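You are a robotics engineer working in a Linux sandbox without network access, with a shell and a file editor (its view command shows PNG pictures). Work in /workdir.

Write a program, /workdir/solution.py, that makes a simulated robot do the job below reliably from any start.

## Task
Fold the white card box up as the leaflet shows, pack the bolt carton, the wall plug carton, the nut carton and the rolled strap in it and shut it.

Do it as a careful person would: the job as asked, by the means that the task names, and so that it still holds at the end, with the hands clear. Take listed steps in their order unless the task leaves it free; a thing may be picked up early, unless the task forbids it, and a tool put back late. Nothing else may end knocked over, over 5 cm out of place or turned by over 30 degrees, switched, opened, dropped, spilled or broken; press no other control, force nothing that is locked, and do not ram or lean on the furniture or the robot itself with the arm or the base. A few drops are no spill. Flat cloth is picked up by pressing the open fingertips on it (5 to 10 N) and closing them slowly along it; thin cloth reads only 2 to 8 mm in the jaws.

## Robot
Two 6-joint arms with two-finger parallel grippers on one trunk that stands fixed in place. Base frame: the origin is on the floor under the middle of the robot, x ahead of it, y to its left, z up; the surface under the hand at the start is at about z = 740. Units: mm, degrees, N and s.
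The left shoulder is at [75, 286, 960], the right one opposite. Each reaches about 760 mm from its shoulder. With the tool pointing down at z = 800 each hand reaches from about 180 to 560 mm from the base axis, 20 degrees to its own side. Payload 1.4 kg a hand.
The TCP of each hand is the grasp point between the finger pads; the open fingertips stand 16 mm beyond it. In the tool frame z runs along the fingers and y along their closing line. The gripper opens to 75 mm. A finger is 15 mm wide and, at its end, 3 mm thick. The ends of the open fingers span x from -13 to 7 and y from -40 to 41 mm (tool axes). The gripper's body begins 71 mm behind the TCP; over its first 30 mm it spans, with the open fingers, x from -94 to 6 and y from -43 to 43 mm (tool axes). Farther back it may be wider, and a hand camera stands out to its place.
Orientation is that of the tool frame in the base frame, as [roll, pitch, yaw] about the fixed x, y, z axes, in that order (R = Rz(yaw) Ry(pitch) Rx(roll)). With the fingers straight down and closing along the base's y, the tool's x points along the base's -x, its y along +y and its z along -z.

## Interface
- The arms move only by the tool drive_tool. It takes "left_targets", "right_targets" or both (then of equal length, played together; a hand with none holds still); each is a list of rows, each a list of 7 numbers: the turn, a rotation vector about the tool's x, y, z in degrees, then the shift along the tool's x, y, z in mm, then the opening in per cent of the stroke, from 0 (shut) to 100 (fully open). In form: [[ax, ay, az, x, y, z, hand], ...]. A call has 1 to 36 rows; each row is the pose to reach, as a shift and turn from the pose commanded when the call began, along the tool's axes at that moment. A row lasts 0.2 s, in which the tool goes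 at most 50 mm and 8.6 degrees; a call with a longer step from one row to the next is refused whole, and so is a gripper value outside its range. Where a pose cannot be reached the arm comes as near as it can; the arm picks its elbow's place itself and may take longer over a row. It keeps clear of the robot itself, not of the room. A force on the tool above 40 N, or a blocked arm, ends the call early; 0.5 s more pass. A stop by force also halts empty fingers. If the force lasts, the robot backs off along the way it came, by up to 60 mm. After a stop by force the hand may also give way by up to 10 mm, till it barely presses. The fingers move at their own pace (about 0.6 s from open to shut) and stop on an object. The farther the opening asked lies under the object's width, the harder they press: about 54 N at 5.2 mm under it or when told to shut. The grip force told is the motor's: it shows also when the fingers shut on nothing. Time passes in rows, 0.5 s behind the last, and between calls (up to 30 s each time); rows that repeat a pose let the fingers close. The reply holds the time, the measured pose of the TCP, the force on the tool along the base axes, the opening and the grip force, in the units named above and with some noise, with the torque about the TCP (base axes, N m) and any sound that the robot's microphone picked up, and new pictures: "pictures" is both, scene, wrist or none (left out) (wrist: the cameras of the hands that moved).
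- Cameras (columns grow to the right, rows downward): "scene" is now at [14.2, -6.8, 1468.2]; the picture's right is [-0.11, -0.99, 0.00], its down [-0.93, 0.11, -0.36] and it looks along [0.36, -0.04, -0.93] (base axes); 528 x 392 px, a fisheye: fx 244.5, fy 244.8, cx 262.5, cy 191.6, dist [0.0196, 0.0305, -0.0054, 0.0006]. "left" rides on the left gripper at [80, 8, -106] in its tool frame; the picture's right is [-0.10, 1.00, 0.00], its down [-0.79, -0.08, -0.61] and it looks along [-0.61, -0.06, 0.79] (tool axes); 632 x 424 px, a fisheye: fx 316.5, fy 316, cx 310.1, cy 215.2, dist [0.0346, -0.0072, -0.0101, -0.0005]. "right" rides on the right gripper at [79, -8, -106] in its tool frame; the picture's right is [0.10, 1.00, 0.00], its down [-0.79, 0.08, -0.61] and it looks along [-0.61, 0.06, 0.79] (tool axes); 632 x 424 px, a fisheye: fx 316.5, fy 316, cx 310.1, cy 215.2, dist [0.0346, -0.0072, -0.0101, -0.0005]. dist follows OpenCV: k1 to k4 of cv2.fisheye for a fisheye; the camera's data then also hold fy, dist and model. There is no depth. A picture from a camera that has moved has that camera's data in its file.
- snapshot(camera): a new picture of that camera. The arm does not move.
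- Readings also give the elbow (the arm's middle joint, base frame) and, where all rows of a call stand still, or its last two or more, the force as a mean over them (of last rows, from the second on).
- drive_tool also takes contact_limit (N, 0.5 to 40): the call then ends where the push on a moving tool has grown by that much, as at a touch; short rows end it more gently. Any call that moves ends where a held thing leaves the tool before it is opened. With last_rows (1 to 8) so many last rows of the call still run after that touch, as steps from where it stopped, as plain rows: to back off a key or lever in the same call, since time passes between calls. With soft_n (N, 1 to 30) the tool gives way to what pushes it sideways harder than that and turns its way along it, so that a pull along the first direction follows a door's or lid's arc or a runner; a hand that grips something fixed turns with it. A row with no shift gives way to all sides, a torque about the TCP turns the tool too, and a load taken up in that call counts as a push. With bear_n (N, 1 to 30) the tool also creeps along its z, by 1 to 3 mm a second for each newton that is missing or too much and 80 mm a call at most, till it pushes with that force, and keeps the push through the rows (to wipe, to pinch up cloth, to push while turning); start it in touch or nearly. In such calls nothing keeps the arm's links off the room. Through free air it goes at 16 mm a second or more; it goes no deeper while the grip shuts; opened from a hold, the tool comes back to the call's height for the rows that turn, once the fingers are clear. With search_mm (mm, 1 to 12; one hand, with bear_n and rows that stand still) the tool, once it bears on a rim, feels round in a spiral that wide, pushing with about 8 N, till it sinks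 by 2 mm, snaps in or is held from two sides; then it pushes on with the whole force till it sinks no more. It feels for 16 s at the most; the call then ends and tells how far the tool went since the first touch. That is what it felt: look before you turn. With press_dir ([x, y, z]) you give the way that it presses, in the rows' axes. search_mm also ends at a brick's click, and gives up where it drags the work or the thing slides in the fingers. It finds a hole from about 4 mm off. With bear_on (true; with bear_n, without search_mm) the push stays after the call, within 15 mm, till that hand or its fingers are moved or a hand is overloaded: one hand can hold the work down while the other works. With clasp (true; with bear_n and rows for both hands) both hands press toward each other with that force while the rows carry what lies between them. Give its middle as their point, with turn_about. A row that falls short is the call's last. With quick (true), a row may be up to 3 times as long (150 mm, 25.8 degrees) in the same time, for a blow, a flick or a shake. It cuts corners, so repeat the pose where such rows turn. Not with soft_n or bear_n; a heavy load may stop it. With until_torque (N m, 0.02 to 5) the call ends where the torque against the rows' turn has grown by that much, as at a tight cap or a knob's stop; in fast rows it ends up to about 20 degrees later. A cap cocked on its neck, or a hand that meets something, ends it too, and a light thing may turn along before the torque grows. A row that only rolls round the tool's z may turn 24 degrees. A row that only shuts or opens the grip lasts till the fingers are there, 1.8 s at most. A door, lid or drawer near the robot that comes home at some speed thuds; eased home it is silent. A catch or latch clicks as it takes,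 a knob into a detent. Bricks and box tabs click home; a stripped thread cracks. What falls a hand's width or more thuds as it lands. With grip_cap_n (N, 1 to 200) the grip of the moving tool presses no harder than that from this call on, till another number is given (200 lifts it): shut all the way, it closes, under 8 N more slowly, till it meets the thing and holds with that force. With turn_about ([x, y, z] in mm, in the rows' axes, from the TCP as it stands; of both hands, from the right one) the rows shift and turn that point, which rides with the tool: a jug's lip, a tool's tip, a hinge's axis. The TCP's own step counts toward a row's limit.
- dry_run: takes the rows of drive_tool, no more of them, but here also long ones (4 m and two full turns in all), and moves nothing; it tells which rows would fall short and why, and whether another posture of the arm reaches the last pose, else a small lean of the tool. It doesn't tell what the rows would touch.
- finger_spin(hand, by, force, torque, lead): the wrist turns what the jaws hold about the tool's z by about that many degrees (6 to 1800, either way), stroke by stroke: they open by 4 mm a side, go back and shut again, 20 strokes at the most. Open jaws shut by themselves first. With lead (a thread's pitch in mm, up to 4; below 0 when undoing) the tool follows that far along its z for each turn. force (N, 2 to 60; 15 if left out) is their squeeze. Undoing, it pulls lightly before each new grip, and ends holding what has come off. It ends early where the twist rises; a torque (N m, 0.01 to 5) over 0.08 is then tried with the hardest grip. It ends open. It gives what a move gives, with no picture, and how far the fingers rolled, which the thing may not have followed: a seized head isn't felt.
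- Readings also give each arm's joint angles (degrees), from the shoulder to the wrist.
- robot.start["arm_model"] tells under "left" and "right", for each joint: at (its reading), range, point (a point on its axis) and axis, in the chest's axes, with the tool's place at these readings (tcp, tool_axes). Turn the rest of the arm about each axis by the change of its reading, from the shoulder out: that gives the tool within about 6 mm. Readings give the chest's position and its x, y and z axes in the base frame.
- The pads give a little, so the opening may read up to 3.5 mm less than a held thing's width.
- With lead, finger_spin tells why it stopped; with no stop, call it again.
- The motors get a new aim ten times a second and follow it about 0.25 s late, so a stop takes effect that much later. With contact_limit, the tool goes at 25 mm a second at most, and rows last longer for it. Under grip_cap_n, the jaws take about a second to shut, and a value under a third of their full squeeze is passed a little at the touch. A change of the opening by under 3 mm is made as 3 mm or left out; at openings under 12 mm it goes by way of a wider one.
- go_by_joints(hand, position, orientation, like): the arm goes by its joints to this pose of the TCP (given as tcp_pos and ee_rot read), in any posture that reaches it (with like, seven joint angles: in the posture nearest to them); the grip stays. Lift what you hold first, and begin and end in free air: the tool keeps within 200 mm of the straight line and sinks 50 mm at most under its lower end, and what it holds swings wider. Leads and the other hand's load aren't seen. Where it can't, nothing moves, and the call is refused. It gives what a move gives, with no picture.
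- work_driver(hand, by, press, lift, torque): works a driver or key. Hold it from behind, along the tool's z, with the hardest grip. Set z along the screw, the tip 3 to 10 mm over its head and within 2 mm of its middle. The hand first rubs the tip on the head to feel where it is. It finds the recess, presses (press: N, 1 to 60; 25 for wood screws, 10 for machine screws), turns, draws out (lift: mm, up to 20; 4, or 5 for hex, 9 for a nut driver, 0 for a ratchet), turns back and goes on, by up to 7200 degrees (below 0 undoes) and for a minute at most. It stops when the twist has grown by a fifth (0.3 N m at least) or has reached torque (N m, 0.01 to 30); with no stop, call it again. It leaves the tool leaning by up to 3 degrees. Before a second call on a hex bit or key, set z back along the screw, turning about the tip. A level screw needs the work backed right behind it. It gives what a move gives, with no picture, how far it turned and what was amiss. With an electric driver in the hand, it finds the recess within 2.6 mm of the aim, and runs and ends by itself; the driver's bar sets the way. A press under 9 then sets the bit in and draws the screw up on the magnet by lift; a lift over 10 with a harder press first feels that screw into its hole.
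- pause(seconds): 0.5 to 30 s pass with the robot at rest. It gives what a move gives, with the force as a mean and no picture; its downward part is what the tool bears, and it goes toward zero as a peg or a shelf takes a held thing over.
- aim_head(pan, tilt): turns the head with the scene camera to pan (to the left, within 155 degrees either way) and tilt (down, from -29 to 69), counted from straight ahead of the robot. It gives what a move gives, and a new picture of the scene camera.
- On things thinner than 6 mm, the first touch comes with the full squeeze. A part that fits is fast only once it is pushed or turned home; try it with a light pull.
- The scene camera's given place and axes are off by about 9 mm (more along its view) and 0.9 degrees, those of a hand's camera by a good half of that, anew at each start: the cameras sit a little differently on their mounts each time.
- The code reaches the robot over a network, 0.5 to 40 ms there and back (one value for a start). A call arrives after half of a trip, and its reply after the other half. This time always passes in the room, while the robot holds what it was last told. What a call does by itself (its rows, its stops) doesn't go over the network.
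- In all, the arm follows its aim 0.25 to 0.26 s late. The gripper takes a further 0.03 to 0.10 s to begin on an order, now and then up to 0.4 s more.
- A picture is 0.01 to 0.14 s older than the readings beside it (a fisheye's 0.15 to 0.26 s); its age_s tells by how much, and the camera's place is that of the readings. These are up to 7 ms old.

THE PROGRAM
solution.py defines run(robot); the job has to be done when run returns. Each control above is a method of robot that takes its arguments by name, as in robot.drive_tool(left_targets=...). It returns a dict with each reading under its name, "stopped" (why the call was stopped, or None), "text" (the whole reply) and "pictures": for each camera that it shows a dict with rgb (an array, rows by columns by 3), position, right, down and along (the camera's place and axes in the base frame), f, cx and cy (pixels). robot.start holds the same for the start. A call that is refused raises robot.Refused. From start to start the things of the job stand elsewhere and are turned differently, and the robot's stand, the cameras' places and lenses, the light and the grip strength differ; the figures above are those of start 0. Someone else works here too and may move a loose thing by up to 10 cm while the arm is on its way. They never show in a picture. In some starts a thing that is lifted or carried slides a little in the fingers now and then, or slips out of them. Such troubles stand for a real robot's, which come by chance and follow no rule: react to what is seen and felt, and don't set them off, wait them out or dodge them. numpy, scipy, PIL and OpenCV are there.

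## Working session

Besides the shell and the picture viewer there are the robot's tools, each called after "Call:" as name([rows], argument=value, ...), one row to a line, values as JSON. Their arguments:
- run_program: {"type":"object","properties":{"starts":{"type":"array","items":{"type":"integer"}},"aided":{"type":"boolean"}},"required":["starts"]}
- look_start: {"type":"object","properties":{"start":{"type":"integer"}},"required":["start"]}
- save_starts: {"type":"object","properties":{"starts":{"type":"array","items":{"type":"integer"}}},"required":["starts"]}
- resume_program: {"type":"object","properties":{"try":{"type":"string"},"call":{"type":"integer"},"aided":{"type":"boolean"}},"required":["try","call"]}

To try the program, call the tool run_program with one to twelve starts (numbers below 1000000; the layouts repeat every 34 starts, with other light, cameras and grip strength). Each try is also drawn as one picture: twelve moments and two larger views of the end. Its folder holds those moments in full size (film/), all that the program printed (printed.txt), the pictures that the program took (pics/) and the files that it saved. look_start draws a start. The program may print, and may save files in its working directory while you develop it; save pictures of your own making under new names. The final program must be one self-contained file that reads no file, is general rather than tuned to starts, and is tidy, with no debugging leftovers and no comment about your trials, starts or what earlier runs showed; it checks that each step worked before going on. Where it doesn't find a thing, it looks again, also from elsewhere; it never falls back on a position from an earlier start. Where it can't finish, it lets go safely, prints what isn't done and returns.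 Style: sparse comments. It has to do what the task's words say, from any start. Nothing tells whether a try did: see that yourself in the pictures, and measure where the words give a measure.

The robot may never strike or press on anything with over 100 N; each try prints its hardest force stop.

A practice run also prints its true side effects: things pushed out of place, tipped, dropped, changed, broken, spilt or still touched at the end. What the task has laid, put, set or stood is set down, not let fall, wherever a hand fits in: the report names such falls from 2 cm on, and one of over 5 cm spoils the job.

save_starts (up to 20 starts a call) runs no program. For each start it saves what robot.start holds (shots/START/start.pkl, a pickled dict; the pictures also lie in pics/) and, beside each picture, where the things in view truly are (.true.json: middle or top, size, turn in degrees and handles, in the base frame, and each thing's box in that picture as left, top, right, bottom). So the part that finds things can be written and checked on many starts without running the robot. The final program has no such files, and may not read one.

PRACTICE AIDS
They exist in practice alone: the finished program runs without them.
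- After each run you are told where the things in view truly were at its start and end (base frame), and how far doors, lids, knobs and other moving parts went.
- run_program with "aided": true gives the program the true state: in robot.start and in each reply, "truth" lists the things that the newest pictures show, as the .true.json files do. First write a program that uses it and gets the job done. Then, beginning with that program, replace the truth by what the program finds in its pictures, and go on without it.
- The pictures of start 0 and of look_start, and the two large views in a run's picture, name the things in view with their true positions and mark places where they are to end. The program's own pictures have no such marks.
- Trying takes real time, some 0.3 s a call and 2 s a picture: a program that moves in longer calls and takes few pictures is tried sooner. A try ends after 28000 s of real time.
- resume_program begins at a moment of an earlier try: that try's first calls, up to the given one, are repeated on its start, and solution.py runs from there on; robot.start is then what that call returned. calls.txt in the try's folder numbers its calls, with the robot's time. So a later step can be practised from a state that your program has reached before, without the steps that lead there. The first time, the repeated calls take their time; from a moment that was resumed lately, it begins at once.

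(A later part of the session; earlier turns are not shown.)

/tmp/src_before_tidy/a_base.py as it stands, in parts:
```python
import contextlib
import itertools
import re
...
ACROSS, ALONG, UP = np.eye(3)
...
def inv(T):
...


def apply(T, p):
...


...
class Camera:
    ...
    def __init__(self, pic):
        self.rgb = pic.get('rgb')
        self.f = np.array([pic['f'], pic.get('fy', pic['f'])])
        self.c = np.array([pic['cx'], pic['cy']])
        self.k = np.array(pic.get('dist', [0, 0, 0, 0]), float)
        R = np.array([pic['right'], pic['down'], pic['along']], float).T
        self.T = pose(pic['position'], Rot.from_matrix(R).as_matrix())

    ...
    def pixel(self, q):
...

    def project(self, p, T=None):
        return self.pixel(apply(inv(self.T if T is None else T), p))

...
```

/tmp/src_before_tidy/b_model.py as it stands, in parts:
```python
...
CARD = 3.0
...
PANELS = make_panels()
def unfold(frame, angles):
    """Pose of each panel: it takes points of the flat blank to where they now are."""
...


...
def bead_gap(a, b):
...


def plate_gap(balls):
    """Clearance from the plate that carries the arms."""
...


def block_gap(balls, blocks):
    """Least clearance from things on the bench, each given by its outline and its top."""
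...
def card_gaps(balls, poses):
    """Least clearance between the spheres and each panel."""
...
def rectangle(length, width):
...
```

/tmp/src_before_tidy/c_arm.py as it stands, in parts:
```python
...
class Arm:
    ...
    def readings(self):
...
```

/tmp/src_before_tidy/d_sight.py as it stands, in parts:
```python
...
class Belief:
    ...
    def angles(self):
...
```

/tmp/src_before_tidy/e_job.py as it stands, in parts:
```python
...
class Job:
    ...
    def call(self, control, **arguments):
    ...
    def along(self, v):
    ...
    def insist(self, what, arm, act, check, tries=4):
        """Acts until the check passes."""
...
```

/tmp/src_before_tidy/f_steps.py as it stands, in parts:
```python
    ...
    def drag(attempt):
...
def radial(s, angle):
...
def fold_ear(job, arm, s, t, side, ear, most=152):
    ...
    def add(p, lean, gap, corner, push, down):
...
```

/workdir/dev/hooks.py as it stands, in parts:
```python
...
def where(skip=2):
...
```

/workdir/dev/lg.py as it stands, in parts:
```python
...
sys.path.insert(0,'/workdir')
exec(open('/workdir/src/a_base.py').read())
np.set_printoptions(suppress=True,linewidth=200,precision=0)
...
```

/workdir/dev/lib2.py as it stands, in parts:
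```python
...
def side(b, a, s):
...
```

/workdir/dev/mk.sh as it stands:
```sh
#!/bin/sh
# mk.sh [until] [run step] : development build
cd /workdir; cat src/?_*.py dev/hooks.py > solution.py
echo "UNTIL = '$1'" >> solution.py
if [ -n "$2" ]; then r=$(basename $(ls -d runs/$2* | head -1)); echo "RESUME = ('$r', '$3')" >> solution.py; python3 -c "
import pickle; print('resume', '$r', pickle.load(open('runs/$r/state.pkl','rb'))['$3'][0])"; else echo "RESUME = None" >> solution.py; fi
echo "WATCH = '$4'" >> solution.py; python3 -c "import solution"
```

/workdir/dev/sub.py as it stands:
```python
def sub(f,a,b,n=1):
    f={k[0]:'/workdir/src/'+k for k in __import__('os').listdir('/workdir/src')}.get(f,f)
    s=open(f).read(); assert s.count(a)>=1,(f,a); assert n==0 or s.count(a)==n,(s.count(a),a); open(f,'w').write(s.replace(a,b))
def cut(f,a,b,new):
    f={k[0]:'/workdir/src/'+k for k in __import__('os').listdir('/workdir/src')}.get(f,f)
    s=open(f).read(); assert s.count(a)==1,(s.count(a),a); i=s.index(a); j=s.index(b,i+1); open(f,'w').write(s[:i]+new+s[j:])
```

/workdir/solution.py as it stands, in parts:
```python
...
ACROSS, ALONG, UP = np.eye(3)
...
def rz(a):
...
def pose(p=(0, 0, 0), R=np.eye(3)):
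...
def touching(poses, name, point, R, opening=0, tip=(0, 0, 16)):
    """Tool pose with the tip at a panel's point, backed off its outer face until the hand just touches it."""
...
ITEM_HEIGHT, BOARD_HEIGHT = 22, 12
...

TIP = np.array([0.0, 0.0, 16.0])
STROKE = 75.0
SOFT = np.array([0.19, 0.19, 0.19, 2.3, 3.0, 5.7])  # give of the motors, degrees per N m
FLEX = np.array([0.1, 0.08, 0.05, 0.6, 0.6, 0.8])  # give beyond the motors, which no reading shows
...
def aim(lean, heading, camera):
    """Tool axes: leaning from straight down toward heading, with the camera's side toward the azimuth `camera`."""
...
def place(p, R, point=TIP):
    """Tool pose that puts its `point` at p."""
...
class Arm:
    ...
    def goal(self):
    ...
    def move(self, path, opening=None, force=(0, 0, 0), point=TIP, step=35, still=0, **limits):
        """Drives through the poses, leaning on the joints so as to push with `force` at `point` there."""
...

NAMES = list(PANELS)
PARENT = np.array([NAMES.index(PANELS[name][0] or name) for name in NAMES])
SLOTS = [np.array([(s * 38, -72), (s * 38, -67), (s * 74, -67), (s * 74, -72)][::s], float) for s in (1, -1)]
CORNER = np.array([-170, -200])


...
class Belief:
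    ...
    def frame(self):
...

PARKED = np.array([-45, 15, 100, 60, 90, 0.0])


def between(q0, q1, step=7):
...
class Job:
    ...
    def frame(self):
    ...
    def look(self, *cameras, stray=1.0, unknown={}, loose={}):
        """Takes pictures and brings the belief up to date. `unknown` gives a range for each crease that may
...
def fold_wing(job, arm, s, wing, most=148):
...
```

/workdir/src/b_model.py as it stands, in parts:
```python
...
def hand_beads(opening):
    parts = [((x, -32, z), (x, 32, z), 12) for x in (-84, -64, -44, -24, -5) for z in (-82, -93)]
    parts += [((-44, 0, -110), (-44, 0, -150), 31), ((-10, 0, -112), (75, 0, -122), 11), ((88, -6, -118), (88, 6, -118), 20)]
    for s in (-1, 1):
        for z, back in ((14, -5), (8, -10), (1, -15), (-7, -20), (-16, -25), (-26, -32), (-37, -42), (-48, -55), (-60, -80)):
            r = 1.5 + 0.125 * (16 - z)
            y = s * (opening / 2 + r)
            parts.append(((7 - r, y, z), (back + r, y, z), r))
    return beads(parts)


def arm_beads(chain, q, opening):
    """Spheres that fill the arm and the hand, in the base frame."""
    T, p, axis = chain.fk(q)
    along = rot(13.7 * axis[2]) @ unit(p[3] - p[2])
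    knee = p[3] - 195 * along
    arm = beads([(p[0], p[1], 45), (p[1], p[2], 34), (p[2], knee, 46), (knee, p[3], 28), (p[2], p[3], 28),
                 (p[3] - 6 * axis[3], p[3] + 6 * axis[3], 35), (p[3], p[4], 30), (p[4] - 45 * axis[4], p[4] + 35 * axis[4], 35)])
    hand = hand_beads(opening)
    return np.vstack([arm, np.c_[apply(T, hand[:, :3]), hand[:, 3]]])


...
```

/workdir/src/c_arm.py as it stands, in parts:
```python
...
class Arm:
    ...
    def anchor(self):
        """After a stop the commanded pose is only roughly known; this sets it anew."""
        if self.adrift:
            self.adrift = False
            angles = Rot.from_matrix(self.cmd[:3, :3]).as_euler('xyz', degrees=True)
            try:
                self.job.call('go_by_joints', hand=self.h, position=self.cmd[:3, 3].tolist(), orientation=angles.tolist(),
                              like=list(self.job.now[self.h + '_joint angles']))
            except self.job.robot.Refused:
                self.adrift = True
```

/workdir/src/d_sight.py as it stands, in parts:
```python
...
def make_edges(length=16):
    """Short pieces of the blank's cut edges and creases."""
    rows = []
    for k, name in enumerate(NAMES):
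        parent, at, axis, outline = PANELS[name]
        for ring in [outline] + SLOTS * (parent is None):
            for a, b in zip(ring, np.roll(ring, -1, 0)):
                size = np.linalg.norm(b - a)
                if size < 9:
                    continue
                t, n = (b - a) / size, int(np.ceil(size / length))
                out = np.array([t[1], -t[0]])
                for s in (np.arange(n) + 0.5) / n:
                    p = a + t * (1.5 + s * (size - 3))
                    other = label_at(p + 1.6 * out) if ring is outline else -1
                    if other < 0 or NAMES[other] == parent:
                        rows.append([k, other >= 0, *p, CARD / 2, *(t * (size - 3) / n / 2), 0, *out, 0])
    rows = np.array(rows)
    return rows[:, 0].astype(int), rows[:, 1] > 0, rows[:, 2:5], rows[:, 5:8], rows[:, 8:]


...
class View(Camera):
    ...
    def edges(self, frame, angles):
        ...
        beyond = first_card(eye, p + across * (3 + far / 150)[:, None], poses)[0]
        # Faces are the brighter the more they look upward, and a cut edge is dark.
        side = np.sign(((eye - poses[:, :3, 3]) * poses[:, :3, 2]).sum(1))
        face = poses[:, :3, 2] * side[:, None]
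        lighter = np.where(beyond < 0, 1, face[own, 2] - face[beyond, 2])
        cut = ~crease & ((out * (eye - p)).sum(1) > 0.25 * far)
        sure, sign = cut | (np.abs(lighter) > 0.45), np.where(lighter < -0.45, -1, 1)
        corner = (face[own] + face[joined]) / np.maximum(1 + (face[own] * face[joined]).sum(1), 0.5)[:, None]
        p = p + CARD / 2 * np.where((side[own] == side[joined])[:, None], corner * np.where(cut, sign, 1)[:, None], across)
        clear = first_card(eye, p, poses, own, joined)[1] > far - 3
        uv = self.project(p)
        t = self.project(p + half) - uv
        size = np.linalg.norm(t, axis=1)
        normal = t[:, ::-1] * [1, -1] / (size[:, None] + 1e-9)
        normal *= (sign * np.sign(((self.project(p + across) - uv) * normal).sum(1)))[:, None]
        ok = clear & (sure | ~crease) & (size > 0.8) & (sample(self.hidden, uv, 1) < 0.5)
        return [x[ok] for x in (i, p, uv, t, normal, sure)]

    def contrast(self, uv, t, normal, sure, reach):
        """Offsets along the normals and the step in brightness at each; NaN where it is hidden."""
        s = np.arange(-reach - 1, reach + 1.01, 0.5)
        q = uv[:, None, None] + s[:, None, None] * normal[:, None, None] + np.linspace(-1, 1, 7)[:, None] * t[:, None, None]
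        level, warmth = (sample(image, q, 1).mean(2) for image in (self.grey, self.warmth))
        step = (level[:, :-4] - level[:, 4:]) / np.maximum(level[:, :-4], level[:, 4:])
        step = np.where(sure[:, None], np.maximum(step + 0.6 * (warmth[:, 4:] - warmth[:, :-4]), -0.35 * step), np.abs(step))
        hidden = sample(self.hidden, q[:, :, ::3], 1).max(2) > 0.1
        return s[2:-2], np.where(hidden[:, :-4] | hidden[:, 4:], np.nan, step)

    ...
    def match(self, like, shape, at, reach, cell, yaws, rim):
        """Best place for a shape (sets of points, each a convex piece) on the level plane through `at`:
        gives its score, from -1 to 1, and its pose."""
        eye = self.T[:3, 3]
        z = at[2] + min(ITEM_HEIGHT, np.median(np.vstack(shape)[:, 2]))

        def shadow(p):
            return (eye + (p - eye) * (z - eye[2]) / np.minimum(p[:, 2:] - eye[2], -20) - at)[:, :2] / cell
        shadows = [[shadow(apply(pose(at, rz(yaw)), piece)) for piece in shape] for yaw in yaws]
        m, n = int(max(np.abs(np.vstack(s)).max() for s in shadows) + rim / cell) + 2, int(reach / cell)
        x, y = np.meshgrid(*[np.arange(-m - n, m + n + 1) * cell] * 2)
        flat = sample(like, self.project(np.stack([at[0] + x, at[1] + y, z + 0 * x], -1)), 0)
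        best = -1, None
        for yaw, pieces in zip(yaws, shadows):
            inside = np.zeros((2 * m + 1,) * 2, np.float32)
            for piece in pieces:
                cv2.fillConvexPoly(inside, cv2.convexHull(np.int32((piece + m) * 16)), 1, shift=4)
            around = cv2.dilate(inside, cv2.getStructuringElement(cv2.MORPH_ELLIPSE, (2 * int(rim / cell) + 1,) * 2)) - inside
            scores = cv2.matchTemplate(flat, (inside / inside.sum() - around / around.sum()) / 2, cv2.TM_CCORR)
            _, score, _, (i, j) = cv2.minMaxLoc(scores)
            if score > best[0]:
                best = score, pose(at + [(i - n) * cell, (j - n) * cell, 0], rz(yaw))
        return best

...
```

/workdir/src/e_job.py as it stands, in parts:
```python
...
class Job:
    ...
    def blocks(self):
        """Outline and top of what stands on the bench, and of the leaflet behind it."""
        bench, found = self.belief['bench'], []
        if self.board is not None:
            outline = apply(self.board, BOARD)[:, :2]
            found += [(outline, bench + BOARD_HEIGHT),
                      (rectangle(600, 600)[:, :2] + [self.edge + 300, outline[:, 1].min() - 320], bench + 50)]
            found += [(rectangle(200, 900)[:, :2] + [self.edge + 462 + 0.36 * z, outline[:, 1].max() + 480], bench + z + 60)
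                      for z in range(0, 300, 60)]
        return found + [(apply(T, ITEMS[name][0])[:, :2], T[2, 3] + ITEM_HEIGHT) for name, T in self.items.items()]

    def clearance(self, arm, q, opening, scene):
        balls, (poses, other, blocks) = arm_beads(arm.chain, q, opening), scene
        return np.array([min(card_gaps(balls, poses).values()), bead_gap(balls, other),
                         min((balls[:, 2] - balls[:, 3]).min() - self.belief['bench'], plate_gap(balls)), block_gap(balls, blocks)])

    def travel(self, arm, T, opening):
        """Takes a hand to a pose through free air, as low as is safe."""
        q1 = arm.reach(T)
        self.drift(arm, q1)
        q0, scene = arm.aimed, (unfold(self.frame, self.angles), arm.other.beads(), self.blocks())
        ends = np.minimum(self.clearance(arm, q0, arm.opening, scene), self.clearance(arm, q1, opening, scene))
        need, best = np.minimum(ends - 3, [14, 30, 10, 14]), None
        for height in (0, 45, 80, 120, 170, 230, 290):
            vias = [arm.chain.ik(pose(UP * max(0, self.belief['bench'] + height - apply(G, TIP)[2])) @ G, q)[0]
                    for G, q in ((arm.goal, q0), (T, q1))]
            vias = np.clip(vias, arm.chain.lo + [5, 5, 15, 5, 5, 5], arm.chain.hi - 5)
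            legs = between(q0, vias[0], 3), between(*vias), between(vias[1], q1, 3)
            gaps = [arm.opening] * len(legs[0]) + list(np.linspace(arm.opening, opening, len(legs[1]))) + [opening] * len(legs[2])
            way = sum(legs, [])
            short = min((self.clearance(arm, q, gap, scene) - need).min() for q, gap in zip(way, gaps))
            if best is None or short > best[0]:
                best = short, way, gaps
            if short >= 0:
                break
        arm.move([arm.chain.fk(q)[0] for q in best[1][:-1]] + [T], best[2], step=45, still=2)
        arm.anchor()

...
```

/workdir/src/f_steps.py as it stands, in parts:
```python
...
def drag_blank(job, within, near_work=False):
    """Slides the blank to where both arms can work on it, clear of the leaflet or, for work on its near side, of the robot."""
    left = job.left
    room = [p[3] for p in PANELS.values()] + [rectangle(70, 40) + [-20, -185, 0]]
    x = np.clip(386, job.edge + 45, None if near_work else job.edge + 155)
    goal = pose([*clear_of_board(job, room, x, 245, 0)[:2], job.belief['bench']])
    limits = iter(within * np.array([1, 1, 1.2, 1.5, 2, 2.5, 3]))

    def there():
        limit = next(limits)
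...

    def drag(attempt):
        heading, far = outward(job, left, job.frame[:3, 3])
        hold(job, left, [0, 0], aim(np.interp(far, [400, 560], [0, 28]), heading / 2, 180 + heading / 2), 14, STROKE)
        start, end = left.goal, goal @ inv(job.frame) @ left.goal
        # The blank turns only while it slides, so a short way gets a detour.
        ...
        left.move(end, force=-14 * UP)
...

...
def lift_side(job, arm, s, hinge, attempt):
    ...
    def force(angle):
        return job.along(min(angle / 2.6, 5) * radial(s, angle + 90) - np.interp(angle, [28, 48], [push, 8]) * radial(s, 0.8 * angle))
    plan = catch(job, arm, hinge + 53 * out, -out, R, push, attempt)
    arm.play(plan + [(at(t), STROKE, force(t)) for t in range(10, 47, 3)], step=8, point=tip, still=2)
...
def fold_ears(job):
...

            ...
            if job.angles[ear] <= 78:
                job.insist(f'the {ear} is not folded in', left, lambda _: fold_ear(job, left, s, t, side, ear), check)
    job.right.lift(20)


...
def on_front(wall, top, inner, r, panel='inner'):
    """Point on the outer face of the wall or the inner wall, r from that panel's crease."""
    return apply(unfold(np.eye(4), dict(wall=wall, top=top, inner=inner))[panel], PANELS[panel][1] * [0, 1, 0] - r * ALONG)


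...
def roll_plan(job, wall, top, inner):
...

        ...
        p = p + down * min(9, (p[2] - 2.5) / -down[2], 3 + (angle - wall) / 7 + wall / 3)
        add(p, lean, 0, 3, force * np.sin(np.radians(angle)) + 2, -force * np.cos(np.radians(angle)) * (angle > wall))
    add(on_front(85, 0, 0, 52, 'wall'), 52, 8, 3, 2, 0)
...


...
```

```bash
cd /workdir && grep -n "\.ray(\|project(.*,.*T" dev/hooks.py dev/fake.py dev/pv.py dev/sm.py dev/lg.py | head; cat > /tmp/tidy.py <<'EOF'
exec(open('dev/sub.py').read())
sub('a', '''import contextlib
''', '''"""Folds a flat card box, packs four fittings into it and shuts it.

A model of the folding blank is fitted to the edges in the cameras' pictures; the same fit gives the errors of the
arms' readings. Each step is checked by sight, feel or sound, and is repeated where it did not take.
"""
import contextlib
''')
s = open('src/a_base.py').read()
i = s.index('    def project(self, p, T=None):')
open('src/a_base.py', 'w').write(s[:i] + '''    def project(self, p):
        return self.pixel(apply(inv(self.T), p))
''')
sub('a', '''        self.rgb = pic.get('rgb')''', '''        self.rgb = pic['rgb']''')
sub('b', '''(-10, 0, -112), (75, 0, -122), 11), ((88, -6, -118), (88, 6, -118), 20)]''',
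 '''(-10, 0, -112), (75, 0, -122), 11),
              ((88, -6, -118), (88, 6, -118), 20)]''')
sub('b', '''    for s in (-1, 1):
        for z, back in ((14, -5), (8, -10), (1, -15), (-7, -20), (-16, -25), (-26, -32), (-37, -42), (-48, -55), (-60, -80)):
''', '''    for s in (-1, 1):
        for z, back in zip((14, 8, 1, -7, -16, -26, -37, -48, -60), (-5, -10, -15, -20, -25, -32, -42, -55, -80)):
''')
sub('b', '''(p[3], p[4], 30), (p[4] - 45''', '''(p[3], p[4], 30),
                 (p[4] - 45''')
sub('c', '''                self.job.call('go_by_joints', hand=self.h, position=self.cmd[:3, 3].tolist(), orientation=angles.tolist(),
                              like=list(self.job.now[self.h + '_joint angles']))''',
'''                self.job.call('go_by_joints', hand=self.h, position=self.cmd[:3, 3].tolist(),
                              orientation=angles.tolist(), like=list(self.job.now[self.h + '_joint angles']))''')
sub('d', "parent, at, axis, outline = PANELS[name]\n        for ring", "parent, _, _, outline = PANELS[name]\n        for ring")
sub('d', '''        p = p + CARD / 2 * np.where((side[own] == side[joined])[:, None], corner * np.where(cut, sign, 1)[:, None], across)
''', '''        corner *= np.where(cut, sign, 1)[:, None]
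        p = p + CARD / 2 * np.where((side[own] == side[joined])[:, None], corner, across)
''')
sub('d', '''        q = uv[:, None, None] + s[:, None, None] * normal[:, None, None] + np.linspace(-1, 1, 7)[:, None] * t[:, None, None]
''', '''        q = uv[:, None, None] + s[:, None, None] * normal[:, None, None]
        q = q + np.linspace(-1, 1, 7)[:, None] * t[:, None, None]
''')
sub('d', '''        step = np.where(sure[:, None], np.maximum(step + 0.6 * (warmth[:, 4:] - warmth[:, :-4]), -0.35 * step), np.abs(step))
''', '''        warmer = warmth[:, 4:] - warmth[:, :-4]
        step = np.where(sure[:, None], np.maximum(step + 0.6 * warmer, -0.35 * step), np.abs(step))
''')
sub('d', '''            around = cv2.dilate(inside, cv2.getStructuringElement(cv2.MORPH_ELLIPSE, (2 * int(rim / cell) + 1,) * 2)) - inside
''', '''            around = cv2.dilate(inside, disc) - inside
''')
sub('d', '''        best = -1, None
        for yaw, pieces''', '''        best, disc = (-1, None), cv2.getStructuringElement(cv2.MORPH_ELLIPSE, (2 * int(rim / cell) + 1,) * 2)
        for yaw, pieces''')
sub('e', '''            found += [(rectangle(200, 900)[:, :2] + [self.edge + 462 + 0.36 * z, outline[:, 1].max() + 480], bench + z + 60)
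                      for z in range(0, 300, 60)]''', '''            leaflet = rectangle(200, 900)[:, :2] + [self.edge + 462, outline[:, 1].max() + 480]
            found += [(leaflet + [0.36 * z, 0], bench + z + 60) for z in range(0, 300, 60)]''')
sub('e', '''        return np.array([min(card_gaps(balls, poses).values()), bead_gap(balls, other),
                         min((balls[:, 2] - balls[:, 3]).min() - self.belief['bench'], plate_gap(balls)), block_gap(balls, blocks)])''',
'''        height = (balls[:, 2] - balls[:, 3]).min() - self.belief['bench']
        return np.array([min(card_gaps(balls, poses).values()), bead_gap(balls, other),
                         min(height, plate_gap(balls)), block_gap(balls, blocks)])''')
sub('e', '''            gaps = [arm.opening] * len(legs[0]) + list(np.linspace(arm.opening, opening, len(legs[1]))) + [opening] * len(legs[2])
''', '''            gaps = [arm.opening] * len(legs[0]) + list(np.linspace(arm.opening, opening, len(legs[1])))
            gaps += [opening] * len(legs[2])
''')
sub('f', '''    """Slides the blank to where both arms can work on it, clear of the leaflet or, for work on its near side, of the robot."""''',
 '''    """Slides the blank to where both arms can work on it: clear of the leaflet or, for near work, of the robot."""''')
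sub('f', 'def drag(attempt):', 'def drag(_):')
sub('f', '''        return job.along(min(angle / 2.6, 5) * radial(s, angle + 90) - np.interp(angle, [28, 48], [push, 8]) * radial(s, 0.8 * angle))''',
'''        return job.along(min(angle / 2.6, 5) * radial(s, angle + 90)
                         - np.interp(angle, [28, 48], [push, 8]) * radial(s, 0.8 * angle))''')
sub('f', '''                job.insist(f'the {ear} is not folded in', left, lambda _: fold_ear(job, left, s, t, side, ear), check)''','''                job.insist(f'the {ear} is not folded in', left, lambda _: fold_ear(job, left, s, t, side, ear), check)''')
sub('f', '''    return apply(unfold(np.eye(4), dict(wall=wall, top=top, inner=inner))[panel], PANELS[panel][1] * [0, 1, 0] - r * ALONG)''',
'''    poses = unfold(np.eye(4), dict(wall=wall, top=top, inner=inner))
    return apply(poses[panel], PANELS[panel][1] * [0, 1, 0] - r * ALONG)''')
sub('f', '''        add(p, lean, 0, 3, force * np.sin(np.radians(angle)) + 2, -force * np.cos(np.radians(angle)) * (angle > wall))''','''        add(p, lean, 0, 3, force * np.sin(np.radians(angle)) + 2, -force * np.cos(np.radians(angle)) * (angle > wall))''')
EOF
python3 /tmp/tidy.py; awk 'length>120 {print FILENAME": "FNR": "$0}' src/?_*.py
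```

```text
dev/pv.py:15:            c=Camera(pic); o=np.clip(c.project(l['frame'][:3,3])-[105,70],0,[317,250]).astype(int); im=cv2.resize(im[o[1]:o[1]+141,o[0]:o[0]+210],None,fx=3,fy=3,interpolation=cv2.INTER_CUBIC)
src/f_steps.py: 328:     keys = np.array([(84, top, inner, -4, 2, 0), (82, top + 9, inner + 3, 14, 2, 1), (82, top + 16, inner + 6, 32, 2, 2),
src/f_steps.py: 414:         standing = {'wall': (89, 89), 'top': (87, 88) if job.clicks else (71, 73), 'inner': (92, 93) if job.clicks else (105, 107)}
src/f_steps.py: 551:             job.insist(f'the {wing} is not folded in', left, lambda n: fold_wing(job, left, s, wing, 148 + 3 * n), check)
src/f_steps.py: 609:     poses = [job.items[name] @ pose(R=rz(angle)) @ grasp for angle in range(0, 360, 30 if name == 'rolled strap' else 180)]
src/f_steps.py: 635:         return place(p + ITEM_HEIGHT * UP, aim(np.interp(np.linalg.norm(p[:2] - shoulder), [520, 730], [15, 56]), heading, heading + 90))
src/f_steps.py: 668:         arm.move([pose((arm.goal[2, 3] - T[2, 3] - 8) * UP) @ T, T], step=15, still=2, force=[0 * UP, -UP], contact_limit=12)
src/f_steps.py: 795:     job.look(arm.h, 'scene', stray=3, unknown=[{'lid': (77, 88), 'flap': (90, 92)}, {'lid': (66, 86), 'flap': (30, 55)}])
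src/f_steps.py: 799:     path = [touching(unfold(job.frame, dict(back=90, lid=lid)), 'lid', [0, 240, 0], job.frame[:3, :3] @ aim(36, 70, 160))
```

```bash
cd /workdir && cat > /tmp/tidy2.py <<'EOF'
exec(open('dev/sub.py').read())
sub('f', '''    keys = np.array([(84, top, inner, -4, 2, 0), (82, top + 9, inner + 3, 14, 2, 1), (82, top + 16, inner + 6, 32, 2, 2),
                     (82, 85, max(16, inner + 8), 35, 2, 3), (86, 88, max(46, inner + 12), 36, 2, 4),
                     (90, 82, 78, 37, 2, 3), (90, 88, 92, 37, 1, 1)], float)''',
'''    keys = np.array([(84, top, inner, -4, 2, 0), (82, top + 9, inner + 3, 14, 2, 1),
                     (82, top + 16, inner + 6, 32, 2, 2), (82, 85, max(16, inner + 8), 35, 2, 3),
                     (86, 88, max(46, inner + 12), 36, 2, 4), (90, 82, 78, 37, 2, 3), (90, 88, 92, 37, 1, 1)], float)''')
sub('f', '''        standing = {'wall': (89, 89), 'top': (87, 88) if job.clicks else (71, 73), 'inner': (92, 93) if job.clicks else (105, 107)}
''', '''        top, inner = ((87, 88), (92, 93)) if job.clicks else ((71, 73), (105, 107))
        standing = {'wall': (89, 89), 'top': top, 'inner': inner}
''')
sub('f', '''            job.insist(f'the {wing} is not folded in', left, lambda n: fold_wing(job, left, s, wing, 148 + 3 * n), check)''',
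'''            job.insist(f'the {wing} is not folded in', left,
                       lambda attempt: fold_wing(job, left, s, wing, 148 + 3 * attempt), check)''')
sub('f', '''    poses = [job.items[name] @ pose(R=rz(angle)) @ grasp for angle in range(0, 360, 30 if name == 'rolled strap' else 180)]''',
'''    angles = range(0, 360, 30 if name == 'rolled strap' else 180)
    poses = [job.items[name] @ pose(R=rz(angle)) @ grasp for angle in angles]''')
sub('f', '''        return place(p + ITEM_HEIGHT * UP, aim(np.interp(np.linalg.norm(p[:2] - shoulder), [520, 730], [15, 56]), heading, heading + 90))''',
'''        lean = np.interp(np.linalg.norm(p[:2] - shoulder), [520, 730], [15, 56])
        return place(p + ITEM_HEIGHT * UP, aim(lean, heading, heading + 90))''')
sub('f', '''        arm.move([pose((arm.goal[2, 3] - T[2, 3] - 8) * UP) @ T, T], step=15, still=2, force=[0 * UP, -UP], contact_limit=12)''',
'''        above = pose((arm.goal[2, 3] - T[2, 3] - 8) * UP) @ T
        arm.move([above, T], step=15, still=2, force=[0 * UP, -UP], contact_limit=12)''')
sub('f', '''    job.look(arm.h, 'scene', stray=3, unknown=[{'lid': (77, 88), 'flap': (90, 92)}, {'lid': (66, 86), 'flap': (30, 55)}])''',
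'''    inside, outside = {'lid': (77, 88), 'flap': (90, 92)}, {'lid': (66, 86), 'flap': (30, 55)}
    job.look(arm.h, 'scene', stray=3, unknown=[inside, outside])''')
sub('f', '''    path = [touching(unfold(job.frame, dict(back=90, lid=lid)), 'lid', [0, 240, 0], job.frame[:3, :3] @ aim(36, 70, 160))
            for lid in (56, 72, 83, 88, 88)]''',
'''    R = job.frame[:3, :3] @ aim(36, 70, 160)
    path = [touching(unfold(job.frame, dict(back=90, lid=lid)), 'lid', [0, 240, 0], R) for lid in (56, 72, 83, 88, 88)]''')
sub('c', '''

TIP = np.array([0.0, 0.0, 16.0])''', '''

# The arms

TIP = np.array([0.0, 0.0, 16.0])''')
sub('d', '''

NAMES = list(PANELS)''', '''

# Sight

NAMES = list(PANELS)''')
sub('e', '''

PARKED =''', '''

# The state of the job

PARKED =''')
EOF
python3 /tmp/tidy2.py; awk 'length>120 {print FILENAME": "FNR": "$0}' src/?_*.py; sh dev/mk.sh; TRUE=1 timeout 550 python3 dev/fake.py 2 2>&1 | tail -15 | cut -c1-200; python3 -m pyflakes solution.py 2>&1 | head
```

```text
layout 2 260.0: all steps done
   fold_ear<fold_ears left gap=11
   pick_up<carry<pack right block=1
   grip<pick_up<carry right block=1
python3.13: No module named pyflakes
```

```bash
cd /workdir && cat src/?_*.py > solution.py && python3 -c "import solution; print('ok')" && wc solution.py && md5sum solution.py && grep -n "open(\|pickle\|truth\|print(" solution.py
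```

```text
ok
 1974 11546 88372 solution.py
15cdb6a1fd761b41cd941ab8d600e081  solution.py
1957:            print(f'The {arm.h} arm stays where it is: {trouble}.')
1972:                print(f'Stopped: {trouble}. Not done: ' + ', '.join(what for _, what in steps) + '.')
```

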